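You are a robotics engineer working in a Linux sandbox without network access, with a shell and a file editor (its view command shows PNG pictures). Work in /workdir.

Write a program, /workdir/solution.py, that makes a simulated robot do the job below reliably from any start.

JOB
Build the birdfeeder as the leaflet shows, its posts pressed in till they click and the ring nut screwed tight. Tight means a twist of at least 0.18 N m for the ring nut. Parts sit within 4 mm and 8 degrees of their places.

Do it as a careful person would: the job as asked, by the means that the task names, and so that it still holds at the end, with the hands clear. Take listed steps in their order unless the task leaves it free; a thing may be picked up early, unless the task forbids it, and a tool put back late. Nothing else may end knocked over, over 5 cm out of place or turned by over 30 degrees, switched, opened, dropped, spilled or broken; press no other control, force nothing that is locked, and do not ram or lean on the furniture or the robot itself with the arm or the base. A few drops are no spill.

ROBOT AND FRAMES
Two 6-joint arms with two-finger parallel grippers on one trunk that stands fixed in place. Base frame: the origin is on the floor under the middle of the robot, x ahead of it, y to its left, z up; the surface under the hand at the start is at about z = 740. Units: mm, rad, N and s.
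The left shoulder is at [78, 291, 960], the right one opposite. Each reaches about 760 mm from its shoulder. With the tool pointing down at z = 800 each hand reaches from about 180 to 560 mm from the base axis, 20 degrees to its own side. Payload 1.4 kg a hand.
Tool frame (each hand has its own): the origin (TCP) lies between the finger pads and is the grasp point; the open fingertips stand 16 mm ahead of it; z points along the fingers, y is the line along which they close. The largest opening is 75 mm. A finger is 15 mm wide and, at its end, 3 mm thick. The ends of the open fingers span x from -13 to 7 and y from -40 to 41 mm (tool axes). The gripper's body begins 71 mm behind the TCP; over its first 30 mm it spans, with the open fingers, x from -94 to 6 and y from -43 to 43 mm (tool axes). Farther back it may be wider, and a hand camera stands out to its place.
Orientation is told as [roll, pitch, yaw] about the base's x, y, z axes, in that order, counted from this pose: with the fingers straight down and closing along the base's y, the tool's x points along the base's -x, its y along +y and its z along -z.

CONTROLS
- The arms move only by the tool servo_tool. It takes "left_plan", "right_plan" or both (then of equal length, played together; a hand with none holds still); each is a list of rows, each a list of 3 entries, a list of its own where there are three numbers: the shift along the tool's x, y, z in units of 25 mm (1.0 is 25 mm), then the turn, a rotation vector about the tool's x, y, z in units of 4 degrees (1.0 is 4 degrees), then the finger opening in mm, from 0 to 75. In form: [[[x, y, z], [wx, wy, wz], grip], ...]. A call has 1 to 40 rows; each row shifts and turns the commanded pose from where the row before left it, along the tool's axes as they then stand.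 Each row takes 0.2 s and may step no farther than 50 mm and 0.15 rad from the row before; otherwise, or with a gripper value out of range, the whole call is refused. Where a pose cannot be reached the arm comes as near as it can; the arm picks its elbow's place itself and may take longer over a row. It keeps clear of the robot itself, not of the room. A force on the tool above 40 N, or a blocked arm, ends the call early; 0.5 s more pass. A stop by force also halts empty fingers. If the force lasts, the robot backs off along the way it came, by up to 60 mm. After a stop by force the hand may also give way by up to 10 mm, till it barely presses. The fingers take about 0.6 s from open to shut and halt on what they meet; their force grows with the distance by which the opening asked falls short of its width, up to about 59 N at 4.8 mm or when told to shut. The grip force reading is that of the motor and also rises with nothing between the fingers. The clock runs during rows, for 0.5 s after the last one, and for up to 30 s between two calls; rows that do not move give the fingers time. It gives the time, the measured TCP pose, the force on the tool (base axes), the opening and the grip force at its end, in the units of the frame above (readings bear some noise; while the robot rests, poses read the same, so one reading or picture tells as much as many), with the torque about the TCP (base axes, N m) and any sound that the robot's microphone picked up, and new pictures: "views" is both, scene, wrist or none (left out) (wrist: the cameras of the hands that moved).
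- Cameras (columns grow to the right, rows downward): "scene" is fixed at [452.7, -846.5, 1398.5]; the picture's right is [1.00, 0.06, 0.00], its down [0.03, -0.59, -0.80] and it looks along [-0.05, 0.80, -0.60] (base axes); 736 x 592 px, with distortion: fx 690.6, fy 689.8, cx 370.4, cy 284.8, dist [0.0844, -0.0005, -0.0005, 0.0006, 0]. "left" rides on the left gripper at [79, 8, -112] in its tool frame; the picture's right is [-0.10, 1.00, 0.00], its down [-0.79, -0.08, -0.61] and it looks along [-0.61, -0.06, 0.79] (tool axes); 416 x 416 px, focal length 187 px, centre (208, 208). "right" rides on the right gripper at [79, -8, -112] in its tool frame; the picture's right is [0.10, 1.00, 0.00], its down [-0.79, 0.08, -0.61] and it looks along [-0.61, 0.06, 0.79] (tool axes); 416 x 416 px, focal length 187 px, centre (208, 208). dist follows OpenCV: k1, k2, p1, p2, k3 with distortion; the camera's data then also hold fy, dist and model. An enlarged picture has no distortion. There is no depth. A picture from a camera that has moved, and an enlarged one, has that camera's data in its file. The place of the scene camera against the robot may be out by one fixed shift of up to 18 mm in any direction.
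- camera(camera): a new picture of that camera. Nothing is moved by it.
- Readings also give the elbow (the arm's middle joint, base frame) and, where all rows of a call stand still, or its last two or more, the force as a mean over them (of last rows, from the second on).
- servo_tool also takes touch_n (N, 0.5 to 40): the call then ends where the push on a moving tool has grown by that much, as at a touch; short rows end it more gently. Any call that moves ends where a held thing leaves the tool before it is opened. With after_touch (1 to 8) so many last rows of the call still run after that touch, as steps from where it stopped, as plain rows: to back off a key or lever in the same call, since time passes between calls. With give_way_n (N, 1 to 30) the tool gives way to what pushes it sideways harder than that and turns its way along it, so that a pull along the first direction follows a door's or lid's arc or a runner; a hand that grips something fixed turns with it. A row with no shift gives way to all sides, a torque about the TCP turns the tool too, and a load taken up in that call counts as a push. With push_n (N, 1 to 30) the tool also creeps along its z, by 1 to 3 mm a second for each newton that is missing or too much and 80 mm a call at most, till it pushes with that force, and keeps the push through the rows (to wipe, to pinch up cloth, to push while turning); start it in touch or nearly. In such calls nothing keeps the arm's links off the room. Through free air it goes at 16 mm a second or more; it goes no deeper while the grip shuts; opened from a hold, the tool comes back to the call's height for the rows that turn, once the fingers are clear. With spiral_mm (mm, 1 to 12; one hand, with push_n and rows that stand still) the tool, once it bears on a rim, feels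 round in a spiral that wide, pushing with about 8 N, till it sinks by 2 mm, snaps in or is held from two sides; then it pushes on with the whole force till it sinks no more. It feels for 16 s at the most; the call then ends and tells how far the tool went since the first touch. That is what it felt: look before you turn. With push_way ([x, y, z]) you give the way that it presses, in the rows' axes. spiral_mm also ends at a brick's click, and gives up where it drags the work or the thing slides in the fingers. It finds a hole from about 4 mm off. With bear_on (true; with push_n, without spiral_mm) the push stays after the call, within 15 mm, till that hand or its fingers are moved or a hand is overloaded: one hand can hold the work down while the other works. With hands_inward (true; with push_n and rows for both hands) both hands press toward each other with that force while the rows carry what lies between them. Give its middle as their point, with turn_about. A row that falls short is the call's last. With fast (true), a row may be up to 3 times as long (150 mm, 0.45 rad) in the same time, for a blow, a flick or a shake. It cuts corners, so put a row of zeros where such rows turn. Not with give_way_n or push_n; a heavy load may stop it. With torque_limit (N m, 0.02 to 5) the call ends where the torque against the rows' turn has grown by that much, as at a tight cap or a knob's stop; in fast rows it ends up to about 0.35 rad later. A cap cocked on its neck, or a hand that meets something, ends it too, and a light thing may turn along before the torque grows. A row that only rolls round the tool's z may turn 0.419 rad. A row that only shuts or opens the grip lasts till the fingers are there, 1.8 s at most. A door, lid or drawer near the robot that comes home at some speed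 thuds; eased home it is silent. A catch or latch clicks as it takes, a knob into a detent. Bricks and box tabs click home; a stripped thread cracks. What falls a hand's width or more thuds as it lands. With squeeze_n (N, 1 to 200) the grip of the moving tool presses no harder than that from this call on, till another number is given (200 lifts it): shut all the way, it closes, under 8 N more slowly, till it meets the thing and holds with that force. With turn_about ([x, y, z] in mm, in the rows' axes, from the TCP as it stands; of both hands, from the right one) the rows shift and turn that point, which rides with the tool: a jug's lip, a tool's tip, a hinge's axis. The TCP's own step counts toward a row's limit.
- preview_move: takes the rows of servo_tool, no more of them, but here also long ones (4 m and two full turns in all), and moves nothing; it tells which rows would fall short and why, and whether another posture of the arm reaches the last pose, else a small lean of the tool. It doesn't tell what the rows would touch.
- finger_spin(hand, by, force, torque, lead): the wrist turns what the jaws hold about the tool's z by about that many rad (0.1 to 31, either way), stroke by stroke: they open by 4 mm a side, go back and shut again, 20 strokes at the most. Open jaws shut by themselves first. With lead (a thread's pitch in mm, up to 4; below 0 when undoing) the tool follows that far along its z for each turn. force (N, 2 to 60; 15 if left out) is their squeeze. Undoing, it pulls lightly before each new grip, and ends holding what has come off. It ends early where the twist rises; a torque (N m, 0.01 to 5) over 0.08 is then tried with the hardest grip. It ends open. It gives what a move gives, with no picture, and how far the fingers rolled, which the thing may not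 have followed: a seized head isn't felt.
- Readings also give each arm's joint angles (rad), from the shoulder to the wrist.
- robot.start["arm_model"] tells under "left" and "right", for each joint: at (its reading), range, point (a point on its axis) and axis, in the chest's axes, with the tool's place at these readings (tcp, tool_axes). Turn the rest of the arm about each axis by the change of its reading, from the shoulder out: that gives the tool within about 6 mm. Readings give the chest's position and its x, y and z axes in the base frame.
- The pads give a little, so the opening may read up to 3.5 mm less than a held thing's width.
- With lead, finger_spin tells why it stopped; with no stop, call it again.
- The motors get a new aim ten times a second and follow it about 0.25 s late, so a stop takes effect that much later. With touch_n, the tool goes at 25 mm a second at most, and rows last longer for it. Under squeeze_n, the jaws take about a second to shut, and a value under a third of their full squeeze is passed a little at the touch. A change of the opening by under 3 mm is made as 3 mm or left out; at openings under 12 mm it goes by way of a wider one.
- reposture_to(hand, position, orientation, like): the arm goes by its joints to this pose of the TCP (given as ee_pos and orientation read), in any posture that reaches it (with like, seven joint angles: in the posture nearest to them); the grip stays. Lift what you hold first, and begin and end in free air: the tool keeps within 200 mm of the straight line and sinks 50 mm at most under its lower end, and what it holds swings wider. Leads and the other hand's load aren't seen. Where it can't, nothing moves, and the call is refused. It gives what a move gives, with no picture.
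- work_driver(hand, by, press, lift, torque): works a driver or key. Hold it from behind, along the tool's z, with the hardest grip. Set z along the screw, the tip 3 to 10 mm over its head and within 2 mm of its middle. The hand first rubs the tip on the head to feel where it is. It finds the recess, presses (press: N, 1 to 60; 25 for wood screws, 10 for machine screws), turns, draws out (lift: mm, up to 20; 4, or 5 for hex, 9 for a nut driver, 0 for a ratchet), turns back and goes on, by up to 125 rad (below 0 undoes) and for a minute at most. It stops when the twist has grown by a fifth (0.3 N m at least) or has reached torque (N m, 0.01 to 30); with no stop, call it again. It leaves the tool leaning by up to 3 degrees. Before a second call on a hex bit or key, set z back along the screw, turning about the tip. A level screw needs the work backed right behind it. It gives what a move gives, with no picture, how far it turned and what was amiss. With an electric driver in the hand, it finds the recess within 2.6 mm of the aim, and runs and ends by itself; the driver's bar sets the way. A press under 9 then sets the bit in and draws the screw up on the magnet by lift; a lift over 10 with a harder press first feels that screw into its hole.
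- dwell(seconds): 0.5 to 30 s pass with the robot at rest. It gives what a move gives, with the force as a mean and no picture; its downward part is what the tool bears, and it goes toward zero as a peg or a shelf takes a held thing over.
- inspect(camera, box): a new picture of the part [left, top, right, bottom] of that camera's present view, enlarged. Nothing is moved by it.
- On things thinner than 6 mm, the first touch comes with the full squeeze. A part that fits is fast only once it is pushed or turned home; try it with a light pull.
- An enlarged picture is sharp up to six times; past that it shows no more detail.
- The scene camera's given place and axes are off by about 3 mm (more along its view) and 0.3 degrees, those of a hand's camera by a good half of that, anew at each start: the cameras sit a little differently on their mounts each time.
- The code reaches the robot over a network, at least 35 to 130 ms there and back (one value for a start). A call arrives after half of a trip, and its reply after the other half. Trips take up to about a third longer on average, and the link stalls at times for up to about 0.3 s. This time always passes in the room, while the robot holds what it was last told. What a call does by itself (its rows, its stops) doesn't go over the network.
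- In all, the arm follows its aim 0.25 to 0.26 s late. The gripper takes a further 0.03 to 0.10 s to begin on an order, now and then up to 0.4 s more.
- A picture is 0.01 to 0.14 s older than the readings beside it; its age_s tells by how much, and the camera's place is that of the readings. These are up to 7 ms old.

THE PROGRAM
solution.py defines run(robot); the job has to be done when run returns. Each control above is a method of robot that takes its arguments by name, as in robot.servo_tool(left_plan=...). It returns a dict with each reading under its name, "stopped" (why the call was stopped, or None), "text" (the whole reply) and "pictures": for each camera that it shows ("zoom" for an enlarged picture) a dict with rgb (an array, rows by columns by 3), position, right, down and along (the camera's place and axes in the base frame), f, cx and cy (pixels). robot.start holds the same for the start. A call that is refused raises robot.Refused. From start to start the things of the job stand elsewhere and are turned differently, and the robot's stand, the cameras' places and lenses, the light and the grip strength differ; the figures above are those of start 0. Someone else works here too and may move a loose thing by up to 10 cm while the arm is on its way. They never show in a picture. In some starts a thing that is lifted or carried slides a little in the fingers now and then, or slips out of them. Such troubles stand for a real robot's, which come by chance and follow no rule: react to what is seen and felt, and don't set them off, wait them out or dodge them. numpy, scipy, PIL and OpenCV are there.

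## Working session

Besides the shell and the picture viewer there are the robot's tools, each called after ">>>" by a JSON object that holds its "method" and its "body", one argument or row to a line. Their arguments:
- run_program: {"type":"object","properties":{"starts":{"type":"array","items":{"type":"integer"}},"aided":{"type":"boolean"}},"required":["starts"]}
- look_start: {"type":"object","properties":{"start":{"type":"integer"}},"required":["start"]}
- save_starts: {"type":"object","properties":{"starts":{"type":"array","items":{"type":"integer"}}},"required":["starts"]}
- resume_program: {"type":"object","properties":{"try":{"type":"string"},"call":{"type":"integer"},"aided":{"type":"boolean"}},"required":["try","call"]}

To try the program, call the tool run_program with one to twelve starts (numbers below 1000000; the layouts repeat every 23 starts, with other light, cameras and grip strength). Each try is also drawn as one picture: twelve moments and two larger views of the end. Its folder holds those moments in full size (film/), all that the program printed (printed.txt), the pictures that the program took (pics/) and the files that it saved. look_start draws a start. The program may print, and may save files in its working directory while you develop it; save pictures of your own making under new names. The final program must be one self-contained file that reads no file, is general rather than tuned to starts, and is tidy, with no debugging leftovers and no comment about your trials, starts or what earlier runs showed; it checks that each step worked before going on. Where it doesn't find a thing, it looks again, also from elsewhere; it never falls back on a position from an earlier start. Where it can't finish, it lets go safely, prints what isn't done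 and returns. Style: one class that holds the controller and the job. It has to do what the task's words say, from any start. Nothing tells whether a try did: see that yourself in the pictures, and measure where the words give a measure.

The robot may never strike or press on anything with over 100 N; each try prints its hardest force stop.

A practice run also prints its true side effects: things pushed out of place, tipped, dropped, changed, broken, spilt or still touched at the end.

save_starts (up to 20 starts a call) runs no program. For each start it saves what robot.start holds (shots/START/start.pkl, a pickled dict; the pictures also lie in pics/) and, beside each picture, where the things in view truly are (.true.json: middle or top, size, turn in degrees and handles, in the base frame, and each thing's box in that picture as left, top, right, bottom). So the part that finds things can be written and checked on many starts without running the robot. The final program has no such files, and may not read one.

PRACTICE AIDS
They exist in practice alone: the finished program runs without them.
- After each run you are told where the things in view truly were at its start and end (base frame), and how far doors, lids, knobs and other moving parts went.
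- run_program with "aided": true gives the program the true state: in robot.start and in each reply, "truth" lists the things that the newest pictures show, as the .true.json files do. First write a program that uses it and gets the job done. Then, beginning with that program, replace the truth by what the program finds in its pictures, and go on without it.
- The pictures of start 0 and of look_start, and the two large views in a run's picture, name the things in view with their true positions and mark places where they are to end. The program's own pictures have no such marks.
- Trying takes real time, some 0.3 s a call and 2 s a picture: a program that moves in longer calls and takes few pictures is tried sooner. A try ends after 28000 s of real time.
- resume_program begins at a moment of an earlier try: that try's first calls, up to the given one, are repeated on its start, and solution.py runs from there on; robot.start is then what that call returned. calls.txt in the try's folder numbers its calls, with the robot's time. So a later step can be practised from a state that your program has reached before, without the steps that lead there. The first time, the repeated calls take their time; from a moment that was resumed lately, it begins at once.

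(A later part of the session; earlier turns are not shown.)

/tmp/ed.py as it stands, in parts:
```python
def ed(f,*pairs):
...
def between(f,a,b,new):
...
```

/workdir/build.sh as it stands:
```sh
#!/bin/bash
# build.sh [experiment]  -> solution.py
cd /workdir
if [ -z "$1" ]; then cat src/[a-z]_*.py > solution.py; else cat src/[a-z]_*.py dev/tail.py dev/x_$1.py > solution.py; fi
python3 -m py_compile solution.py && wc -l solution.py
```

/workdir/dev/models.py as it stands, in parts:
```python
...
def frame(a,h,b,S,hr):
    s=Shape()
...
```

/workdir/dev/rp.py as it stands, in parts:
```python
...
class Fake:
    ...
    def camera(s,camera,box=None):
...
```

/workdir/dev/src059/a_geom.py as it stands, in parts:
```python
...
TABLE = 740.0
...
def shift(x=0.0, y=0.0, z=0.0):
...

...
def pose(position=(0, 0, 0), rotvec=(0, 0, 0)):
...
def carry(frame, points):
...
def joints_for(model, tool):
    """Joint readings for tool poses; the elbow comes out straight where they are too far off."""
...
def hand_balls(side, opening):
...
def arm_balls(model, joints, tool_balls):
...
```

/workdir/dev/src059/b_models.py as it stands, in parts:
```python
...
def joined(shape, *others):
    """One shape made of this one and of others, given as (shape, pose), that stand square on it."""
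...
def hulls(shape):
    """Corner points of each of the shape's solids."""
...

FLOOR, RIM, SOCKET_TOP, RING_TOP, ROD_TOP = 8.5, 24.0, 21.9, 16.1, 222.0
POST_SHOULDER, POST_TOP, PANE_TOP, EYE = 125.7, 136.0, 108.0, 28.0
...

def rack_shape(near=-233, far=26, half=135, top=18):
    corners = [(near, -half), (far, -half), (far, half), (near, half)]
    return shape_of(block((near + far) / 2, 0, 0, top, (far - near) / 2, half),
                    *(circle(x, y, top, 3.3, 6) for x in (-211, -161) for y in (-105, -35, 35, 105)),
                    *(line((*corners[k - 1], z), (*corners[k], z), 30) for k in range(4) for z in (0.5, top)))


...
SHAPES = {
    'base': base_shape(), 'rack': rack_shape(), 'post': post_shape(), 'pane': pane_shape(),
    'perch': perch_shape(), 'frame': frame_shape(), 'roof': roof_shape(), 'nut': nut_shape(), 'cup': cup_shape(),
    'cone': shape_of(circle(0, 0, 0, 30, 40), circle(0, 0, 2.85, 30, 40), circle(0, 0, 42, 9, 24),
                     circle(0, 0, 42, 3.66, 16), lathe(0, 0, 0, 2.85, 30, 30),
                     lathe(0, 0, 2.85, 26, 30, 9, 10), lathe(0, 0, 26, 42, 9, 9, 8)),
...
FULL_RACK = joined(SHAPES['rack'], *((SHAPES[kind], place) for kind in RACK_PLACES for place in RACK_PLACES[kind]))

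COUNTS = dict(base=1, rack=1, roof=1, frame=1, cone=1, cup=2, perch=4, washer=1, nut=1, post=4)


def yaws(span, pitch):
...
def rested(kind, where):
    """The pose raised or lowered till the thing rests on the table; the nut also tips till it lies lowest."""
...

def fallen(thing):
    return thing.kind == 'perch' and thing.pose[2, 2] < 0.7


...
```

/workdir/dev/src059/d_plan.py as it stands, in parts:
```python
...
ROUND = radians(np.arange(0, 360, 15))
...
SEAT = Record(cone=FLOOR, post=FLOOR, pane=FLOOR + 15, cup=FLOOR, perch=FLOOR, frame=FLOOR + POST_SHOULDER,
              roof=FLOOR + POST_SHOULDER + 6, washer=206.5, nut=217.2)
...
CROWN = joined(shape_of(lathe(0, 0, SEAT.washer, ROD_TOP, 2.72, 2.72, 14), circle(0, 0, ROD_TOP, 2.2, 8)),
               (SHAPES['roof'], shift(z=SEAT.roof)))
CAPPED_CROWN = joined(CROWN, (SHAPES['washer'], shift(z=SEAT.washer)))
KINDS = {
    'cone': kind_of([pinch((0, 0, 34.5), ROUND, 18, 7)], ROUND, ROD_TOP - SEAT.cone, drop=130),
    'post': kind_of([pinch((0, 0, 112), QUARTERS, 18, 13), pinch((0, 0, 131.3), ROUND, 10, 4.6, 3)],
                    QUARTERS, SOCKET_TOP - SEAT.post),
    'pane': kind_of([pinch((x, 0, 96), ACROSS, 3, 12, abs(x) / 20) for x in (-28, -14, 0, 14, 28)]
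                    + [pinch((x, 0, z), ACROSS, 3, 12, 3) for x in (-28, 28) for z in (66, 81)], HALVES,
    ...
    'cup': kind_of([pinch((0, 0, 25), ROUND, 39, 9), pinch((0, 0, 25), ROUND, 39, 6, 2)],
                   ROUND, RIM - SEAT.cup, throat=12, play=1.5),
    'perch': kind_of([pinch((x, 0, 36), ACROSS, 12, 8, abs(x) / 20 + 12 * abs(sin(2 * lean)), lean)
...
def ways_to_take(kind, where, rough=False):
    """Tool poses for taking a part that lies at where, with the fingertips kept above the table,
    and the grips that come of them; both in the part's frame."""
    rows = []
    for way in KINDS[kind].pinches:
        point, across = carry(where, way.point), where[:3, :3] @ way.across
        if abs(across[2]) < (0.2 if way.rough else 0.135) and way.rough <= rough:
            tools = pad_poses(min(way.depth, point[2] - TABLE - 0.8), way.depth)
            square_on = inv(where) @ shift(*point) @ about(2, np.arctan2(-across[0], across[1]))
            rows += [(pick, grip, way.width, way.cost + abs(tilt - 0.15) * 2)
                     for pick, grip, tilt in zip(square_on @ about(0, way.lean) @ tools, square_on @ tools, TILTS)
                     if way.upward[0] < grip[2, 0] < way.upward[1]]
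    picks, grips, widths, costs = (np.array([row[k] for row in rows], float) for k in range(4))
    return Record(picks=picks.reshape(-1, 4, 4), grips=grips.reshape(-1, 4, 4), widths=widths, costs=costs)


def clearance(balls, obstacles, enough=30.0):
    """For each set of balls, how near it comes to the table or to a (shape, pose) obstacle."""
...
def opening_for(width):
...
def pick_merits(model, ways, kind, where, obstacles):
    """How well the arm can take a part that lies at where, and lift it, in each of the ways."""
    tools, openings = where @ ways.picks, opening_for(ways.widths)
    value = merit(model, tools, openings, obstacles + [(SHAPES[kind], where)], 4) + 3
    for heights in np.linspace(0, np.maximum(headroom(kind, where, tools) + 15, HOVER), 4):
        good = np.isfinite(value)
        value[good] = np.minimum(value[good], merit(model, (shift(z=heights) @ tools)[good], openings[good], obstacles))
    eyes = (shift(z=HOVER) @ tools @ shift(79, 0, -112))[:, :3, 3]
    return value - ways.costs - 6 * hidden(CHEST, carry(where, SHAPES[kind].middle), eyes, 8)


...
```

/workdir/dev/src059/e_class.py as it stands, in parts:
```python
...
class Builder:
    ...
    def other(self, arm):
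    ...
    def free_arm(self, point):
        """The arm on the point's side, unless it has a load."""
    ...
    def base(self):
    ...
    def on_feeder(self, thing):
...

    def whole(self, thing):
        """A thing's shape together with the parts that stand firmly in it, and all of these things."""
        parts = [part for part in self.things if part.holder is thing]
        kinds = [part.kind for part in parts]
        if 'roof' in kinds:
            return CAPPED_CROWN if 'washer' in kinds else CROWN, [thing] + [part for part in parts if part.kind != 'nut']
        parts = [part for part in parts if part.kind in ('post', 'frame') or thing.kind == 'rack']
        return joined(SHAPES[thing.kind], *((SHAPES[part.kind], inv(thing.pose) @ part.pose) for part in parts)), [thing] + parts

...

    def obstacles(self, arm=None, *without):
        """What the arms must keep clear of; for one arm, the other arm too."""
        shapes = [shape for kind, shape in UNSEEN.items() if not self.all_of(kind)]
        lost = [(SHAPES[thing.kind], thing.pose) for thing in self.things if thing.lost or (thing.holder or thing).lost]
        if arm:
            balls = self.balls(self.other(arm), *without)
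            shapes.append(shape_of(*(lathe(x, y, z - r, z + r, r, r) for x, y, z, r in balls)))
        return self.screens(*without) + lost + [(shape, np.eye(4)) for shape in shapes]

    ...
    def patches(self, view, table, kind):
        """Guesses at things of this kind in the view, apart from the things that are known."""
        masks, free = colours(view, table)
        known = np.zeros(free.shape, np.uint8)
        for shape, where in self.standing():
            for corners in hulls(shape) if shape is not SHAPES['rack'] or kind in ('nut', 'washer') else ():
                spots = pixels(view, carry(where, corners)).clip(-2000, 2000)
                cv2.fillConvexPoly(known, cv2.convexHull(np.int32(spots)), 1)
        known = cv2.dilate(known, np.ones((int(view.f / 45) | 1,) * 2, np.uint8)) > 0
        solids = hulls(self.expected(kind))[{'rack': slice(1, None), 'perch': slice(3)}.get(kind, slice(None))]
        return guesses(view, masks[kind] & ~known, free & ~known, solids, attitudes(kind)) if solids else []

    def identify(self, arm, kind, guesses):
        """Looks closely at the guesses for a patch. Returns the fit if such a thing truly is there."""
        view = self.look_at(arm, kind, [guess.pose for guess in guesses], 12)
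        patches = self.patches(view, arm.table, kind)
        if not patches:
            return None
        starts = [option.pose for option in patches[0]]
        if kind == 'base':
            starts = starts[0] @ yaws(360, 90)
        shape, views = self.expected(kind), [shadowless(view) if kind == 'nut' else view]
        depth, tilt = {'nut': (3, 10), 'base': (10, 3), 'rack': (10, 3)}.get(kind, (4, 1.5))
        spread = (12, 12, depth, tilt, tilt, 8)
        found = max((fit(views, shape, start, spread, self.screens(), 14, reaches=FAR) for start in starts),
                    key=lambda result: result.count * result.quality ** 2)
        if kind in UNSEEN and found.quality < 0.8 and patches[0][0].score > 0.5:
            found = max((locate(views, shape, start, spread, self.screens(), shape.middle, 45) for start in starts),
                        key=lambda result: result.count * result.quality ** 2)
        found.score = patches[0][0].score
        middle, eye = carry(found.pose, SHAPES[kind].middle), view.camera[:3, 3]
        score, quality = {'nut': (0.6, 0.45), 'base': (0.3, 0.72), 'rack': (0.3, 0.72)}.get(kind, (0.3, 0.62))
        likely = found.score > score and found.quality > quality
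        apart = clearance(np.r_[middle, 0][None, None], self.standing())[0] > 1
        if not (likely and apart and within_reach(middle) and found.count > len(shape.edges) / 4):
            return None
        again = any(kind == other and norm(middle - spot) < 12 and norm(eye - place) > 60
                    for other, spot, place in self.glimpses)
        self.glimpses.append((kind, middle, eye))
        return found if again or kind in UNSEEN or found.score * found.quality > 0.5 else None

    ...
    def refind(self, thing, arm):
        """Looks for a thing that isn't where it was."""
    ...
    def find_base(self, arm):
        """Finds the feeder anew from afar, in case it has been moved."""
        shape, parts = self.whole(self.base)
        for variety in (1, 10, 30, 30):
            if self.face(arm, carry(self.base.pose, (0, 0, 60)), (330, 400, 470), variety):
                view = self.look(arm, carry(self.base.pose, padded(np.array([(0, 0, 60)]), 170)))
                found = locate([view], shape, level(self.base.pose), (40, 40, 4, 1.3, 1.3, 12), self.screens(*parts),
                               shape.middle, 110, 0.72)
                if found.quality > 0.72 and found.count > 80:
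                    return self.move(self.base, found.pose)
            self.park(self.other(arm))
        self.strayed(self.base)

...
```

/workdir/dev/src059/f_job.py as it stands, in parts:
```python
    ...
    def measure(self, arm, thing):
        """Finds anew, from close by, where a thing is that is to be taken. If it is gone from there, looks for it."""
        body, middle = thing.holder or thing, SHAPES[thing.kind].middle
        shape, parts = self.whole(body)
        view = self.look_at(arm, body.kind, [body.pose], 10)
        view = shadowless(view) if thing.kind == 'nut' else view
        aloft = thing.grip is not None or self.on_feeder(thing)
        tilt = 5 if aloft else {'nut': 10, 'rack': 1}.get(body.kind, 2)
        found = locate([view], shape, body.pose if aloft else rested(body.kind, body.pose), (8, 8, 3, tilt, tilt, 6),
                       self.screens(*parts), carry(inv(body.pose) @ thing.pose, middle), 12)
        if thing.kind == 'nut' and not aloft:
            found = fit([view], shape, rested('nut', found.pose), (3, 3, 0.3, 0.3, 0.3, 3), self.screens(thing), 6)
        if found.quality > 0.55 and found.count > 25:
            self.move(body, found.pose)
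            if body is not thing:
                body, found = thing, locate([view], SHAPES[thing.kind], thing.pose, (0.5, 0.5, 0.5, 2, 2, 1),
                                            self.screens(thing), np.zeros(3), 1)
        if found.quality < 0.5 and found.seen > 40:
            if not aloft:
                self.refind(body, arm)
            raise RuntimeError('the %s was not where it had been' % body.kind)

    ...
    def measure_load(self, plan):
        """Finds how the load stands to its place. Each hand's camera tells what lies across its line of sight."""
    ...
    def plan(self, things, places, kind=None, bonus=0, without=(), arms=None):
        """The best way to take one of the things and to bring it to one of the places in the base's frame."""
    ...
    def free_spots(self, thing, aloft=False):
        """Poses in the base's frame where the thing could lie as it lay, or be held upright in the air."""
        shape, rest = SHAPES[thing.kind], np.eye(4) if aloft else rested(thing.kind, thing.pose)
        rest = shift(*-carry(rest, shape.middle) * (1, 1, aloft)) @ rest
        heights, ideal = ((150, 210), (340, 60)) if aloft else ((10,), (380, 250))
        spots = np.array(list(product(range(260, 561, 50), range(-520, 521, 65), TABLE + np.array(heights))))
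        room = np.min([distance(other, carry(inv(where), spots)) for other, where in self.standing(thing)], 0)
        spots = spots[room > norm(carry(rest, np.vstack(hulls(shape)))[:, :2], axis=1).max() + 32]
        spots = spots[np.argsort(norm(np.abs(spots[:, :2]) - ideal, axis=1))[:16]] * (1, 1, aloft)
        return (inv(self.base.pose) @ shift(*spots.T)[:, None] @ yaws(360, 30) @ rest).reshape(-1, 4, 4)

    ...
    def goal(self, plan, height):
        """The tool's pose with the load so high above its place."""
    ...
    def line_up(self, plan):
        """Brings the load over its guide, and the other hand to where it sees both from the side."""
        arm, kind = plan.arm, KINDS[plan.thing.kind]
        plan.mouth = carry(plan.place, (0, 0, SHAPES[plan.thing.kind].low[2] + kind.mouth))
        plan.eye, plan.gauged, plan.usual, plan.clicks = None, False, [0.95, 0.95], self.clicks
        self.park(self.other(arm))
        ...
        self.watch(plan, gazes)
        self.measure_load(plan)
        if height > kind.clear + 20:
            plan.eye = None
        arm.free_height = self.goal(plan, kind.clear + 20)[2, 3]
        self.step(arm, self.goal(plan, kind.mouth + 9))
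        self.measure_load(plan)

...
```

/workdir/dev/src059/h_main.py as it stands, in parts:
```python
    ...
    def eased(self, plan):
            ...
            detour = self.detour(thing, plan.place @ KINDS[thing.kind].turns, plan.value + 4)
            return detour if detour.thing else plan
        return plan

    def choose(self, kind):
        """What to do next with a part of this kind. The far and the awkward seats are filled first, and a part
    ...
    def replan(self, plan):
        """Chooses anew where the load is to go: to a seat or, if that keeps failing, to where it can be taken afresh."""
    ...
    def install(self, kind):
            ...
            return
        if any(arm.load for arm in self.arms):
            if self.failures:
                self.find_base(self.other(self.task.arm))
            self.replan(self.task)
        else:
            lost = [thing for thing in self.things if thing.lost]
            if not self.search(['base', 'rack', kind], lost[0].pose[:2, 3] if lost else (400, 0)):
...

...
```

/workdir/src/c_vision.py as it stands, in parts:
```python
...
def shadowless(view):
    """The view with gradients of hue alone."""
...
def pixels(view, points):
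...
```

```bash
cd /workdir; cat > /tmp/e.py <<'E'
exec(open('/workdir/dev/ed.py').read())
ed('b_models.py','''def fallen(thing):''','''def underside(kind, where):
    """The height of the thing's lowest point."""
    return carry(where, np.vstack(hulls(SHAPES[kind])))[:, 2].min()


def raised(kind, where):
    """Whether the thing lies on something else than the table."""
    return underside(kind, where) > TABLE + 7


def fallen(thing):''')
ed('d_plan.py','''                   ROUND, RIM - SEAT.cup, throat=12, play=1.5),''','''                   ROUND, RING_TOP - SEAT.cup, RIM - SEAT.cup, throat=4.5, play=1.5),''',
'''with the fingertips kept above the table,
    and the grips that come of them; both in the part's frame."""
    rows = []''','''with the fingertips kept above what it lies on,
    and the grips that come of them; both in the part's frame."""
    rows, floor = [], underside(kind, where)''',
'point[2] - TABLE - 0.8','point[2] - floor - 0.8',
'''    tools, openings = where @ ways.picks, opening_for(ways.widths)''','''    tools, openings = shift(z=4 * raised(kind, where)) @ where @ ways.picks, opening_for(ways.widths)''')
between('e_class.py','    def whole(self, thing):','    def obstacles(','''    def whole(self, thing, kinds=KINDS):
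        """A thing's shape together with the parts of these kinds that it holds, and all of these things."""
        parts = [part for part in self.things if part.holder is thing and part.kind in kinds]
        shapes = [(SHAPES[part.kind], inv(thing.pose) @ part.pose) for part in parts]
        return joined(SHAPES[thing.kind], *shapes), [thing] + parts

    def firm(self):
        """The shape of what stands firmly in the feeder and guides the next part, and the things that it covers."""
        kinds = [part.kind for part in self.things if part.holder is self.base]
        if 'roof' in kinds:
            return CAPPED_CROWN if 'washer' in kinds else CROWN, self.whole(self.base, set(kinds) - {'nut'})[1]
        return self.whole(self.base, ('post', 'frame'))

    def expected(self, kind):
        """The shape that a missing thing of this kind should show."""
        lost = [thing for thing in self.things if thing.kind == kind and thing.lost]
        return self.whole(lost[0])[0] if lost else FULL_RACK if kind == 'rack' else SHAPES[kind]

''')
ed('e_class.py','''            for corners in hulls(shape) if shape is not SHAPES['rack'] or kind in ('nut', 'washer') else ():
                spots = pixels(view, carry(where, corners)).clip(-2000, 2000)
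                cv2.fillConvexPoly(known, cv2.convexHull(np.int32(spots)), 1)
''','''            for corners in hulls(shape):
                if kind not in PAINTED or np.ptp(corners[:, :2], axis=0).max() < 200:
                    spots = pixels(view, carry(where, corners)).clip(-2000, 2000)
                    cv2.fillConvexPoly(known, cv2.convexHull(np.int32(spots)), 1)
''','''"""Guesses at things of this kind in the view, apart from the things that are known."""''',
'''"""Guesses at things of this kind in the view, apart from the things that are known.
        A painted part also shows on the wood of the base or the rack."""''',
'''        starts = [option.pose for option in patches[0]]
        if kind == 'base':
            starts = starts[0] @ yaws(360, 90)
        shape, views = self.expected(kind), [shadowless(view) if kind == 'nut' else view]
        depth, tilt = {'nut': (3, 10), 'base': (10, 3), 'rack': (10, 3)}.get(kind, (4, 1.5))
''','''        starts, eye = [option.pose for option in patches[0]], view.camera[:3, 3]
        shape, views = self.expected(kind), [shadowless(view) if kind == 'nut' else view]
        depth, tilt = {'nut': (3, 10), 'base': (10, 3), 'rack': (10, 3)}.get(kind, (4, 1.5))
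        if kind == 'base':
            starts = starts[0] @ yaws(360, 90)
        elif kind in PAINTED and any(thing.lost and thing.takes for thing in self.things):
            starts += [shift(*(eye - start[:3, 3]) * RACK_TOP / (eye[2] - TABLE)) @ start for start in starts]
            depth, tilt = 8, 6
''','''        middle, eye = carry(found.pose, SHAPES[kind].middle), view.camera[:3, 3]
''','''        middle = carry(found.pose, SHAPES[kind].middle)
''',"'base': (0.3, 0.72)","'base': (0.3, 0.68)",
'''                if found.quality > 0.72 and found.count > 80:''','''                if found.quality > 0.68 and found.count > 80:''')
ed('b_models.py','FLOOR, RIM, SOCKET_TOP, RING_TOP, ROD_TOP = 8.5, 24.0, 21.9, 16.1, 222.0','FLOOR, RIM, SOCKET_TOP, RING_TOP, ROD_TOP, RACK_TOP = 8.5, 24.0, 21.9, 16.1, 222.0, 18.0',
'half=135, top=18)','half=135, top=RACK_TOP)',
'''washer=1, nut=1, post=4)
''','''washer=1, nut=1, post=4)
PAINTED = ('cone', 'cup', 'perch', 'roof')
''')
ed('f_job.py','''        aloft = thing.grip is not None or self.on_feeder(thing)
''','''        aloft = raised(body.kind, body.pose)
''','''            if not aloft:
                self.refind(body, arm)''','''            if thing.grip is None and not self.on_feeder(thing):
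                self.refind(body, arm)''',
'''        shape, parts = self.whole(self.base)
        loads''','''        shape, parts = self.firm()
        loads''',
'''        shape, rest = SHAPES[thing.kind], np.eye(4) if aloft else rested(thing.kind, thing.pose)
''','''        shape, rest = SHAPES[thing.kind], np.eye(4)
        if not aloft:
            rest = rested(thing.kind, thing.pose if thing.pose[2, 2] < 0.7 else rest)
''',
'''        self.measure_load(plan)
        if height > kind.clear + 20:''','''        self.measure_load(plan)
        joints = joints_for(arm.model, self.goal(plan, plan.release))
        if clearance(arm_balls(arm.model, joints[None], hand_balls(arm.side, plan.width)), self.obstacles()) < -4:
            raise RuntimeError('the %s has swung in the hand' % plan.thing.kind)
        if height > kind.clear + 20:''')
E
python3 /tmp/e.py; grep -n "whole(" src/*.py dev/tail.py dev/x_job.py; cat dev/tail.py | head -150
```

```text
src/e_class.py:100:    def whole(self, thing, kinds=KINDS):
src/e_class.py:110:            return CAPPED_CROWN if 'washer' in kinds else CROWN, self.whole(self.base, set(kinds) - {'nut'})[1]
src/e_class.py:111:        return self.whole(self.base, ('post', 'frame'))
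src/e_class.py:116:        return self.whole(lost[0])[0] if lost else FULL_RACK if kind == 'rack' else SHAPES[kind]
src/e_class.py:405:        shape, parts = self.whole(self.base)
src/f_job.py:7:        shape, parts = self.whole(body)

# ================= dev =================
import pickle, time, os, traceback, sys
np.set_printoptions(precision=2,suppress=True,linewidth=170)
T0=time.time()
DEV=Record(b=None,proxy=None,views=[],moves=[])
def log(*a):
    with open('log.txt','a') as f: print('[%d %.0fs %.0fw]'%(DEV.proxy.n,DEV.b.reading['t'],time.time()-T0) if DEV.b else '',*a,file=f)
def draw(v,items,scale=1,obstacles=()):
    im=cv2.resize(v.rgb[...,::-1],None,fx=scale,fy=scale,interpolation=cv2.INTER_CUBIC)
    for sh,T in items:
        P,uv,n=samples(v,sh,T,obstacles)
        if not len(P): continue
        d,w=nearest_edges(v,uv,n,2)
        for p,dd,ww in zip((uv+0.5)*scale-0.5,d,w):
            cv2.circle(im,tuple(np.round(p*16).astype(int).tolist()),14,(255,255,0) if abs(dd)<1.2 and ww>0.2 else (255,0,255),-1,cv2.LINE_AA,4)
    return im
def ty(T):
    z=T[:3,2]; y=T[:3,1]; yaw=np.arctan2(-y[0],y[1]); return '%d/%d/%d'%(np.degrees(yaw),np.degrees(np.arctan2(z[0]*cos(yaw)+z[1]*sin(yaw),-z[2])),np.degrees(np.arcsin(y[2])))
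def g6(a,b): 
    g=gap(a,b); return np.r_[g[:3],np.degrees(g[3:])]
def p6(T): return np.r_[T[:3,3],np.degrees(turn_of(T))].round(1)
class Proxy:
    def __init__(s,robot,n=0): s._r=robot; s.n=n; s.start=robot.start; s.Refused=robot.Refused; s.truth=robot.start.get('truth')
    def __getattr__(s,name):
        f=getattr(s._r,name)
        def call(**k):
            s.n+=1; r=f(**k)
            if r.get('truth'): s.truth=r['truth']
            if name not in('inspect','camera'):
                extra=[l for l in r['text'].split('\n') if l.split(':')[0].strip() not in r and l.strip()]
                snd={k2:v for k2,v in r.items() if (not k2.startswith(('left','right','chest','t','pictures')) or 'reach' in k2 or 'slip' in k2 or 'slid' in k2) and v}
                snd={k2:v for k2,v in snd.items() if not k2.startswith(('stopped in','hardest','stops so'))}
                if snd or extra: log('   reply',str(snd)[:260],extra)
                DEV.moves.append(dict(n=s.n,name=name,k=k,aims=[a.aim for a in DEV.b.arms],r={a:b for a,b in r.items() if a not in('pictures','text','truth')}))
            return r
        return call
_fit=fit; _locate=locate
def locate(views,shape,start,spread,obstacles=(),*a,**k):
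    r=_locate(views,shape,start,spread,obstacles,*a,**k); kind=([n for n,s in SHAPES.items() if np.allclose(s.low,shape.low)]+['barrel' if shape is BARREL else 'capped' if shape is CAPPED_CROWN else 'crown'])[0]; who=sys._getframe(1).f_code.co_name
    if sys._getframe(2).f_code.co_name=='confirm' and who=='<genexpr>': who='confirm'
    if who not in('<genexpr>','<listcomp>'):
        log('  fit',who,kind,'q%.2f'%r.quality,r.count,g6(start,r.pose)); [keep(v,kind,shape,r,obstacles,who,i) for i,v in enumerate(views)]
    return r
def keep(v,kind,shape,r,obstacles,who,i=0):
    os.makedirs('v',exist_ok=True); name='v/%04d_%s_%s_%d'%(DEV.proxy.n,who,kind,i)
    while os.path.exists(name+'.jpg'): name+='b'
    cv2.imwrite(name+'.jpg',draw(v,[(shape,r.pose)],1,obstacles))
    pickle.dump(dict(png=cv2.imencode('.png',v.rgb)[1],f=v.f,centre=v.centre,camera=v.camera,balls=v.balls,pose=r.pose,quality=r.quality,count=r.count,kind=kind,things=[(t.kind,t.pose) for t in DEV.b.things if t.grip is None],obstacles=[([n for n,s in SHAPES.items() if s is o][0],w) for o,w in obstacles if any(s is o for s in SHAPES.values())]),open(name+'.pkl','wb'))
def checkpoint(tag=''):
    b=DEV.b; os.makedirs('state',exist_ok=True); log('CHECKPOINT',tag)
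    pickle.dump(({k:v for k,v in b.__dict__.items() if k not in('robot','reading')},{k:v for k,v in b.reading.items() if k!='pictures'},DEV.proxy.start),open('state/%d.pkl'%DEV.proxy.n,'wb'))
    pickle.dump(DEV.moves,open('moves.pkl','wb'))
    print(DEV.proxy.n,b.reading['t'],*b.reading['left_ee_pos'],*b.reading['right_ee_pos'],file=open('state/index.txt','a'))
def begin(robot):
    DEV.proxy=Proxy(robot)
    if robot.start['t']>0.01:
        def far(l):
            v=[float(x) for x in l.split()[1:]]; return abs(v[0]-robot.start['t'])+norm(np.r_[robot.start['left_ee_pos'],robot.start['right_ee_pos']]-v[1:])
        import glob
        _,folder,n=min(((far(l),f.split('/')[3],l.split()[0]) for f in sorted(glob.glob('/workdir/runs/*/state/index.txt'))[::-1] for l in open(f)),key=lambda x:x[0])
        state,reading,start=pickle.load(open('/workdir/runs/%s/state/%s.pkl'%(folder,n),'rb'))
        b=Builder.__new__(Builder); b.__dict__.update(state); b.robot=DEV.proxy; b.reading={**reading,**{k:v for k,v in robot.start.items() if k in reading}}; DEV.proxy.start=start; DEV.proxy.n=int(n); DEV.b=b
        [t.__dict__.setdefault('takes',0) for t in b.things]
        log('resumed',folder,n,reading['t'],[g6(pose(reading[a.name+'_ee_pos']),pose(b.reading[a.name+'_ee_pos']))[:3] for a in b.arms])
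        return b,True
    DEV.b=Builder(DEV.proxy); return DEV.b,False
def wrap(name,after=None):
    f=getattr(Builder,name)
    def g(self,*a,**k):
        log(name,*[getattr(x,'name',None) or getattr(x,'kind',None) or (x if isinstance(x,(str,int,float)) or (isinstance(x,list) and len(x) and isinstance(x[0],str)) else p6(x) if getattr(x,'shape',0)==(4,4) else '') for x in a])
        try: r=f(self,*a,**k)
        except RuntimeError as e: log(name,'RAISED',e); raise
        if after: after(self,r,*a)
        return r
    setattr(Builder,name,g)
_identify=Builder.identify
def identify(self,arm,kind,rough):
    got=[]; global fit; f=fit
    def spy(*a,**k): r=_fit(*a,**k); got.append((r,a[0][0])); return r
    fit=spy
    try: r=_identify(self,arm,kind,rough)
    finally: fit=f
    if got:
        x,v=max(got,key=lambda g:g[0].count*g[0].quality**2+1000*hasattr(g[0],'score')); keep(v,kind,FULL_RACK if kind=='rack' else SHAPES[kind],x,self.standing(),'id')
        log('  identify',kind,'OK' if r else 'no','s%.2f/%.2f q%.2f'%(rough[0].score,getattr(x,'score',-1),x.quality),x.count,p6(x.pose))
    else: log('  identify',kind,'nothing',p6(rough[0].pose))
    return r
Builder.identify=identify
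for name in ('scan','search','calibrate','refind'): wrap(name)
NO_REFIND=True

def after_plan(b,r,*a):
    if r.value==-np.inf: return log('  no plan')
    log('  plan',r.arm.name,'v%.1f'%r.value,r.thing.pose[:2,3],ty(r.thing.pose@r.pick),'->',r.place[:2,3],ty(b.base.pose@r.place@r.grip),'rel',r.release,'grip',r.grip[:3,3])
wrap('plan',after_plan)
wrap('grasp',lambda b,r,p:log('  held',b.width(p.arm),g6(inv(p.grip),inv(p.thing.grip))))
wrap('line_up',lambda b,r,p:log('  offset',b.offset(p)))

def st(b,p,tag):
    arm=p.arm
    log(tag,b.offset(p),'rot',g6(b.goal(p,0),b.tool(arm))[3:],'F',b.reading[arm.name+'_contact_force'],'lag',(arm.aim-arm.read)[:3,3],'w',b.width(arm))
def spy(name):
    f=getattr(Builder,name)
    def g(self,arm,*a,**k):
        r=f(self,arm,*a,**k); p=getattr(self,'p',None)
        if p and p.arm is arm and arm.load is p.thing and norm(self.offset(p)[:2])<30: st(self,p,'    '+name+'<'+sys._getframe(1).f_code.co_name)
        return r
    setattr(Builder,name,g)
for name in ('creep','glide','step'): spy(name)
for name in ('enter','lower','press','let_go','set_down'): wrap(name,lambda b,r,*p:log('  ->',r))
wrap('watch',lambda b,r,p,g:log('  NO EYE',len(g)) if p.eye is None else log('  eye',(b.base.pose@p.eye)[:3,3]-(b.base.pose@p.place)[:3,3],ty(b.tool(b.other(p.arm)))))
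wrap('measure_load',lambda b,r,p:st(b,p,'  seen %s'%r))
```

```bash
cd /workdir; cat > /tmp/e.py <<'E'
exec(open('/workdir/dev/ed.py').read())
ed('f_job.py','''        aloft = raised(body.kind, body.pose)
''','''        aloft = self.on_feeder(thing) or raised(body.kind, body.pose)
''')
E
python3 /tmp/e.py; awk -F'[][ ]' '$2>=1116 && $2<=1335' runs/059_start27/log.txt | cut -c1-165 | grep -v "fit_feeder\|measure_load\|identify base\|scan left\|CHECKP\|-> None" | awk 'NR>2' | head -120
```

```text
[1116 2036s 3328w] install RAISED the base was not where it had been
[1118 2036s 3334w] TROUBLE the base was not where it had been []
[1118 2036s 3334w] install perch
[1118 2036s 3334w] find_base left
[1120 2041s 3352w]   fit find_base base q0.46 415 [-14.49  51.89  -2.29  -0.04  -0.8  -10.16]
[1121 2047s 3371w]     glide<travel [ 9.46 -4.08 35.21] rot [-2.7   0.4  -0.82] F [-2.4, -5.0, -1.0] lag [ 0.9 -0.1 -0.5] w 10.4
[1124 2056s 3391w]   fit find_base base q0.34 289 [-35.08  42.6   -0.69   0.05  -0.28   3.73]
[1126 2064s 3408w]   fit find_base base q0.35 339 [-12.65  56.9    1.59   0.17   0.09  -7.33]
[1128 2070s 3422w]   fit find_base base q0.35 346 [-15.34  55.88  -0.92   0.26  -0.02  -7.35]
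[1128 2070s 3422w] strayed base
[1128 2070s 3422w] search ['base'] 
[1214 2376s 4037w]   -> False
[1214 2376s 4038w] redirect  
[1214 2376s 4038w]   -> True
[1214 2376s 4038w] set_down 
[1216 2382s 4046w]     glide<reach [-0.75 -1.45 15.07] rot [-0.28  0.27 -0.26] F [0.2, -0.3, 0.6] lag [ 1.33 -0.77 -1.12] w 10.4
[1217 2383s 4047w]     step<set_down [-0.36 -0.48  5.44] rot [0.   0.26 0.1 ] F [-2.3, 0.9, 0.8] lag [ 1.61 -1.05 -0.59] w 10.4
[1218 2384s 4049w]     step<set_down [ 0.4  -0.13  0.26] rot [-0.15  0.08  0.02] F [0.4, 0.0, 1.5] lag [ 1.61 -0.75 -0.87] w 10.4
[1218 2384s 4049w] let_go 
[1221 2388s 4052w] install perch
[1221 2388s 4052w] search ['base', 'rack', 'perch'] 
[1221 2388s 4052w] plan   perch
[1221 2388s 4052w]   plan right v12.1 [ 359.87 -390.33] -100/24/0 -> [  -0. -107.] 97/23/0 rel 0.0 grip [ 2.53  0.03 45.51]
[1221 2388s 4052w] take 
[1222 2390s 4055w] grasp 
[1224 2397s 4062w]   fit measure perch q0.52 43 [-3.46 -0.26 -1.52 -0.   -0.27 -0.44]
[1227 2400s 4066w]   fit measure perch q0.47 40 [-3.4   2.99  0.74 -0.62 -1.17 -0.59]
[1227 2400s 4066w] refind perch right
[1227 2400s 4066w] scan right ['perch']
[1229 2400s 4069w]   identify perch OK s0.71/0.74 q0.72 89 [ 393.1 -406.8  738.4  -71.1  -58.6   62.9]
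[1229 2400s 4069w] search ['perch'] 
[1229 2400s 4069w] grasp RAISED the perch was not where it had been
[1229 2400s 4069w] take RAISED the perch was not where it had been
[1229 2400s 4069w] install RAISED the perch was not where it had been
[1231 2400s 4071w] TROUBLE the perch was not where it had been []
[1232 2403s 4072w] install perch
[1232 2403s 4072w] search ['base', 'rack', 'perch'] 
[1232 2403s 4072w] plan   perch
[1232 2403s 4072w]   no plan
[1232 2403s 4072w] plan  
[1232 2403s 4072w]   no plan
[1232 2403s 4073w] plan  
[1232 2403s 4073w]   plan right v26.3 [ 393.1  -406.79] -100/-11/0 -> [ 121.56 -158.43] 120/-73/-86 rel 0.0 grip [ 12.36 -16.9   37.13]
[1232 2403s 4073w] take 
[1232 2403s 4073w] grasp 
[1234 2406s 4076w]   fit measure perch q0.91 93 [-0.38  0.57 -4.13  0.29 -1.82 -0.38]
[1237 2408s 4079w]   fit measure perch q0.81 82 [ 1.33  3.38 -3.54 -0.4  -1.68  0.12]
[1239 2410s 4081w]   fit measure perch q0.91 91 [-0.5  -0.66 -1.46 -1.13 -1.3  -0.13]
[1242 2413s 4085w]   held 10.8 [-0.96 -0.    0.56  0.   -0.   -0.  ]
[1244 2415s 4089w] hand_over 
[1245 2415s 4092w]    reply {'stopped': 'stopped in row 6 (right hand): the held thing left the tool; the commanded pose is now the measured one', 'heard': 'thud'} [
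[1245 2417s 4092w] hand_over RAISED the right arm was stopped on its way
[1245 2417s 4092w] install RAISED the right arm was stopped on its way
[1247 2417s 4094w] TROUBLE the right arm was stopped on its way []
[1247 2417s 4094w] install perch
[1247 2417s 4094w] search ['base', 'rack', 'perch'] 
[1248 2419s 4095w] scan right ['perch']
[1250 2419s 4097w]   identify perch OK s0.69/0.75 q0.63 78 [ 358.9 -393.2  741.9   70.1   59.8   63.6]
[1250 2419s 4097w] plan   perch
[1250 2419s 4097w]   no plan
[1250 2419s 4097w] plan  
[1250 2419s 4097w]   no plan
[1250 2419s 4098w] plan  
[1250 2419s 4098w]   plan right v29.1 [ 358.88 -393.24] -99/12/0 -> [  57.16 -149.68] 1/73/86 rel 0.0 grip [16.63 13.66 36.94]
[1250 2419s 4098w] take 
[1250 2419s 4098w] grasp 
[1252 2423s 4102w]   fit measure perch q0.66 78 [ 0.02 -0.41 -1.59  0.09  0.94  0.22]
[1255 2426s 4106w]   fit measure perch q0.65 71 [-0.38 -1.01 -1.81  0.12 -0.17  0.04]
[1259 2431s 4113w]   held 10.8 [-0.03  0.   -1.99 -0.    0.   -0.  ]
[1261 2433s 4116w] hand_over 
[1262 2438s 4124w] plan   perch
[1262 2438s 4125w]   plan left v12.0 [311.42  64.34] 0/24/0 -> [  -0. -107.] -82/24/0 rel 0.0 grip [-37.25   0.08  45.44]
[1262 2438s 4125w] grasp 
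[1264 2442s 4132w]   fit measure perch q0.93 65 [ 0.36  0.24 -0.31 -0.75  0.96 -0.04]
[1267 2444s 4135w]   fit measure perch q0.94 65 [0.34 1.02 0.41 0.35 0.45 0.18]
[1269 2446s 4138w]   fit measure perch q0.94 65 [-0.22 -0.29  0.15 -0.12  0.02 -0.02]
[1273 2449s 4144w]   held 11.2 [ 0.38  0.    0.76 -0.    0.   -0.  ]
[1275 2452s 4150w] install perch
[1275 2452s 4150w] redirect   perch
[1275 2452s 4150w]   -> True
[1275 2452s 4150w] line_up 
[1275 2452s 4150w] line_up 
[1278 2461s 4166w] line_up RAISED the base was not where it had been
[1278 2461s 4166w] line_up RAISED the base was not where it had been
[1278 2461s 4166w] install RAISED the base was not where it had been
[1280 2461s 4168w] TROUBLE the base was not where it had been []
[1280 2461s 4168w] install perch
[1280 2461s 4168w] find_base right
[1282 2466s 4180w]   fit find_base base q0.51 324 [-29.16  59.77   0.61   0.09   0.28  -3.89]
[1285 2480s 4208w]   fit find_base base q0.44 447 [-26.03  53.15  -0.31  -0.66  -0.2  -10.33]
[1287 2488s 4225w]   fit find_base base q0.46 403 [-27.33  49.88   0.84  -0.37   0.01  -8.67]
[1289 2495s 4241w]   fit find_base base q0.42 421 [-25.57  52.17  -0.36  -1.3   -0.26 -10.07]
[1289 2495s 4241w] strayed base
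[1289 2495s 4241w] search ['base'] 
[1290 2502s 4252w] scan right ['base']
[1292 2502s 4274w]   -> True
[1292 2502s 4274w] redirect   perch
[1292 2502s 4274w]   -> False
[1292 2502s 4275w] redirect  
[1292 2502s 4275w]   -> False
[1292 2502s 4275w] line_up 
[1292 2502s 4275w] line_up 
[1295 2532s 4318w] watch  
[1297 2537s 4326w]   eye [-162.19 -306.41  294.83] 62/37/0
[1299 2537s 4336w]   seen None [-2.21 -1.06 34.28] rot [-0.45  0.34 -0.18] F [-0.3, 0.4, 0.6] lag [ 2.54 -1.57  1.98] w 10.8
[1300 2543s 4343w]     step<line_up [ 2.25  1.22 25.24] rot [-0.41 -0.23 -0.35] F [-0.2, 1.3, 1.3] lag [2.03 0.38 0.96] w 10.8
[1302 2543s 4348w]   seen None [ 3.93 -0.75 24.12] rot [-0.92  0.02 -0.54] F [-0.2, 1.3, 1.3] lag [3.81 0.22 0.55] w 10.8
[1302 2543s 4348w]   offset [ 3.93 -0.75 24.12]
[1302 2543s 4348w] enter 
[1303 2548s 4354w]     step<enter [ 0.08  1.73 16.91] rot [ 0.07 -0.04 -0.14] F [-1.8, 1.4, 0.2] lag [2.24 0.57 1.64] w 10.8
[1305 2548s 4359w]   seen None [ 0.99 -0.62 16.84] rot [ 0.06  0.14 -0.22] F [-1.8, 1.4, 0.2] lag [4.29 0.35 1.4 ] w 10.8
[1306 2552s 4366w]     step<enter [ 0.25  2.8  18.06] rot [-0.05 -0.41  0.24] F [0.2, 0.2, 2.0] lag [1.53 0.74 1.17] w 10.8
[1308 2552s 4370w]   seen None [ 0.77  0.7  20.38] rot [-0.81 -0.3   0.03] F [0.2, 0.2, 2.0] lag [3.47 0.48 0.62] w 10.8
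[1309 2557s 4377w]     step<enter [ 0.89  3.22 19.1 ] rot [-0.05 -0.01 -0.23] F [-0.7, 0.7, 1.6] lag [0.61 1.6  0.02] w 10.8
[1311 2557s 4382w]   seen None [ 3.74  1.74 19.94] rot [-4.61  0.74  0.97] F [-0.7, 0.7, 1.6] lag [ 2.59  1.52 -0.58] w 10.8
[1312 2560s 4386w]     step<enter [-0.16  1.03 16.72] rot [-0.87 -0.31  0.51] F [-0.1, 0.1, 0.6] lag [1.86 0.73 1.12] w 10.8
[1314 2560s 4395w]   seen None [ 1.36 -1.38 15.36] rot [-0.76 -0.2  -0.4 ] F [-0.1, 0.1, 0.6] lag [3.69 0.83 1.04] w 10.8
[1315 2567s 4402w]     step<enter [ 0.67  2.53 16.87] rot [-0.15  0.06 -0.4 ] F [-0.7, 0.9, 1.2] lag [1.07 1.55 1.63] w 10.8
[1317 2567s 4408w]   seen None [ 1.03  0.48 17.09] rot [ 4.1  -0.13 -0.27] F [-0.7, 0.9, 1.2] lag [2.82 1.56 1.2 ] w 10.8
[1318 2572s 4414w]     glide<enter [-0.09  1.83  8.62] rot [ 4.18 -0.24 -0.15] F [-0.5, 0.8, 2.4] lag [1.37 0.75 1.64] w 10.8
```

```bash
cd /workdir; ./build.sh job; python3 -c "import ast;ast.parse(open('solution.py').read())"; cat resume.txt | tail -3
```

```text
2304 solution.py
015_start0 106
```

>>> {"method": "resume_program", "body": {
  "try": "059_start27",
  "call": 896
}}

```text
start 27: the program ran to its end; ended at 1368 s after 28 calls; force stops 2, the hardest at 56 N; side effects: none; picture: runs/060_start27/film.png
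truly, at the start (base frame, mm): birdfeeder base middle [453.0, 140.0, 851.0], turned -83.0 degrees; seed cone middle [557.0, 351.0, 761.0], turned -43.0 degrees; amber pane middle [423.0, -83.0, 798.0], turned -90.0 degrees; bird perch middle [211.0, -45.0, 761.0], turned -50.0 degrees; amber pane middle [423.0, -207.0, 798.0], turned -90.0 degrees; bird perch middle [207.0, -197.0, 761.0], turned 93.0 degrees; amber pane middle [371.0, -83.0, 798.0], turned -90.0 degrees; bird perch middle [259.0, 170.0, 761.0], turned -116.0 degrees; amber pane middle [371.0, -207.0, 798.0], turned -90.0 degrees; bird perch middle [335.0, -327.0, 761.0], turned -20.0 degrees; jelly cup middle [187.0, 223.0, 753.0], turned -131.0 degrees; jelly cup middle [233.0, 65.0, 753.0], turned -65.0 degrees; top frame middle [332.0, 550.0, 746.0], turned -47.0 degrees; birdfeeder roof middle [571.0, 543.0, 773.0], turned -156.0 degrees; roof washer middle [358.0, 323.0, 742.0], turned 63.0 degrees; corner post middle [480.0, -40.0, 812.0], turned -90.0 degrees
truly, at the end (base frame, mm): birdfeeder base middle [476.0, 130.0, 851.0], turned -75.0 degrees; amber pane middle [464.0, 173.0, 818.0], turned 15.0 degrees; bird perch middle [449.0, 233.0, 769.0], turned 15.0 degrees; amber pane middle [433.0, 119.0, 818.0], turned -75.0 degrees; bird perch middle [207.0, -197.0, 761.0], turned 93.0 degrees; amber pane middle [519.0, 142.0, 818.0], turned -75.0 degrees; bird perch middle [579.0, 158.0, 769.0], turned -75.0 degrees; amber pane middle [487.0, 87.0, 818.0], turned -165.0 degrees; bird perch middle [462.0, -142.0, 765.0], turned 8.0 degrees; jelly cup middle [379.0, 186.0, 761.0], turned -69.0 degrees; jelly cup middle [419.0, 33.0, 761.0], turned -65.0 degrees; top frame middle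 [332.0, 550.0, 746.0], turned -47.0 degrees; birdfeeder roof middle [571.0, 543.0, 773.0], turned -156.0 degrees; roof washer middle [358.0, 323.0, 742.0], turned 63.0 degrees; corner post middle [508.0, 185.0, 816.0], turned -165.0 degrees; corner post middle [421.0, 162.0, 816.0], turned -165.0 degrees
Setback: the perch has left the hand.
Setback: the perch cannot be brought to its place.
Setback: the perch cannot be brought to its place.
Setback: the perch cannot be brought to its place.
Setback: the perch cannot be brought to its place.
Setback: the perch cannot be brought to its place.
Setback: the perch cannot be brought to its place.
Not done: 1 of the parts "perch" not put in; 1 of the parts "frame" not put in; 1 of the parts "roof" not put in; 1 of the parts "washer" not put in; 1 of the parts "nut" not put in; the ring nut is not screwed tight.
```

```bash
cd /workdir; cut -c1-190 runs/060_start27/log.txt | grep -v "CHECKP" | head -60
```

```text
[896 1332s 778w] resumed 059_start27 896 1332.8 [array([0.7, 0.8, 1.3]), array([ 29.9, -18.5,  19.5])]
[896 1332s 778w] install perch
[896 1332s 778w] redirect   perch
[896 1332s 778w]   -> True
[896 1332s 778w] line_up 
[896 1332s 778w] line_up 
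[897 1334s 782w] line_up RAISED the perch has left the hand
[897 1334s 782w] line_up RAISED the perch has left the hand
[897 1334s 782w] install RAISED the perch has left the hand
[899 1334s 784w] TROUBLE the perch has left the hand []
[899 1334s 784w] install perch
[899 1334s 784w] search ['base', 'rack', 'perch'] 
[902 1345s 804w] scan left ['perch']
[904 1345s 807w]   identify perch OK s0.51/0.63 q0.94 60 [458.9 231.5 740.5  -0.3  -2.5  16.5]
[904 1345s 807w] plan   perch
[904 1345s 807w]   no plan
[904 1345s 807w] plan  
[904 1345s 807w]   no plan
[904 1345s 808w] plan  
[904 1345s 808w]   no plan
[904 1345s 808w] install RAISED the perch cannot be brought to its place
[906 1345s 811w] TROUBLE the perch cannot be brought to its place []
[907 1350s 813w] install perch
[907 1350s 813w] search ['base', 'rack', 'perch'] 
[907 1350s 813w] plan   perch
[907 1350s 813w]   no plan
[907 1350s 814w] plan  
[907 1350s 814w]   no plan
[907 1350s 814w] plan  
[907 1350s 814w]   no plan
[907 1350s 814w] install RAISED the perch cannot be brought to its place
[909 1350s 816w] TROUBLE the perch cannot be brought to its place []
[910 1353s 818w] install perch
[910 1353s 818w] search ['base', 'rack', 'perch'] 
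[910 1353s 818w] plan   perch
[910 1353s 818w]   no plan
[910 1353s 818w] plan  
[910 1353s 819w]   no plan
[910 1353s 819w] plan  
[910 1353s 819w]   no plan
[910 1353s 819w] install RAISED the perch cannot be brought to its place
[912 1353s 821w] TROUBLE the perch cannot be brought to its place []
[913 1356s 823w] install perch
[913 1356s 823w] search ['base', 'rack', 'perch'] 
[913 1356s 823w] plan   perch
[913 1356s 823w]   no plan
[913 1356s 823w] plan  
[913 1356s 823w]   no plan
[913 1356s 824w] plan  
[913 1356s 824w]   no plan
[913 1356s 824w] install RAISED the perch cannot be brought to its place
[915 1356s 826w] TROUBLE the perch cannot be brought to its place []
[916 1356s 827w]    reply {'right hand out of reach, approached as far as the arm can': 'row 1 (row 1: joint 4 at its end (1 is at the shoulder); short by 7.0 mm and 0.017 rad)'} []
[916 1358s 827w] install perch
[916 1358s 827w] search ['base', 'rack', 'perch'] 
[916 1358s 827w] plan   perch
[916 1358s 827w]   no plan
[916 1358s 827w] plan  
[916 1358s 827w]   no plan
[916 1358s 828w] plan  
```

```bash
cd /workdir; cat > /tmp/e.py <<'E'
exec(open('/workdir/dev/ed.py').read())
ed('h_main.py','''        if any(arm.load for arm in self.arms):
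            if self.failures:
                self.find_base(self.other(self.task.arm))
            self.replan(self.task)
''','''        if self.failures:
            self.find_base(self.free_arm(self.base.pose[:3, 3]))
        if any(arm.load for arm in self.arms):
            self.replan(self.task)
''','''                return detour
        raise RuntimeError(''','''                return detour
        for thing in loose:
            thing.lost = thing.holder is None
        raise RuntimeError(''')
E
python3 /tmp/e.py; ./build.sh job
```

```text
2306 solution.py
```

>>> {"method": "resume_program", "body": {
  "try": "059_start27",
  "call": 896
}}

```text
start 27: the program ran to its end; ended at 2058 s after 445 calls; force stops 0; side effects: none; picture: runs/061_start27/film.png
truly, at the start (base frame, mm): birdfeeder base middle [453.0, 140.0, 851.0], turned -83.0 degrees; seed cone middle [557.0, 351.0, 761.0], turned -43.0 degrees; amber pane middle [423.0, -83.0, 798.0], turned -90.0 degrees; bird perch middle [211.0, -45.0, 761.0], turned -50.0 degrees; amber pane middle [423.0, -207.0, 798.0], turned -90.0 degrees; bird perch middle [207.0, -197.0, 761.0], turned 93.0 degrees; amber pane middle [371.0, -83.0, 798.0], turned -90.0 degrees; bird perch middle [259.0, 170.0, 761.0], turned -116.0 degrees; amber pane middle [371.0, -207.0, 798.0], turned -90.0 degrees; bird perch middle [335.0, -327.0, 761.0], turned -20.0 degrees; jelly cup middle [187.0, 223.0, 753.0], turned -131.0 degrees; jelly cup middle [233.0, 65.0, 753.0], turned -65.0 degrees; top frame middle [332.0, 550.0, 746.0], turned -47.0 degrees; birdfeeder roof middle [571.0, 543.0, 773.0], turned -156.0 degrees; roof washer middle [358.0, 323.0, 742.0], turned 63.0 degrees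; corner post middle [480.0, -40.0, 812.0], turned -90.0 degrees
truly, at the end (base frame, mm): birdfeeder base middle [507.0, 139.0, 851.0], turned -86.0 degrees; amber pane middle [504.0, 184.0, 818.0], turned 4.0 degrees; bird perch middle [400.0, 131.0, 769.0], turned -86.0 degrees; amber pane middle [462.0, 136.0, 818.0], turned -87.0 degrees; bird perch middle [207.0, -197.0, 761.0], turned 93.0 degrees; bird perch middle [614.0, 146.0, 769.0], turned -86.0 degrees; bird perch middle [462.0, -142.0, 765.0], turned 8.0 degrees; jelly cup middle [424.0, 211.0, 761.0], turned -83.0 degrees; jelly cup middle [434.0, 54.0, 761.0], turned -83.0 degrees; birdfeeder roof middle [508.0, 138.0, 913.0], turned -178.0 degrees; roof washer middle [508.0, 139.0, 948.0], turned -38.0 degrees; corner post middle [549.0, 187.0, 816.0], turned -176.0 degrees; corner post middle [460.0, 181.0, 816.0], turned -176.0 degrees; corner post middle [466.0, 91.0, 816.0], turned -86.0 degrees; ring nut middle [508.0, 139.0, 973.0], turned 38.0 degrees; parts holder middle [375.0, -146.0, 749.0], turned -90.0 degrees
Setback: the perch has left the hand.
Setback: the base was not where it had been.
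Setback: the roof cannot be made out.
The birdfeeder is built.
```

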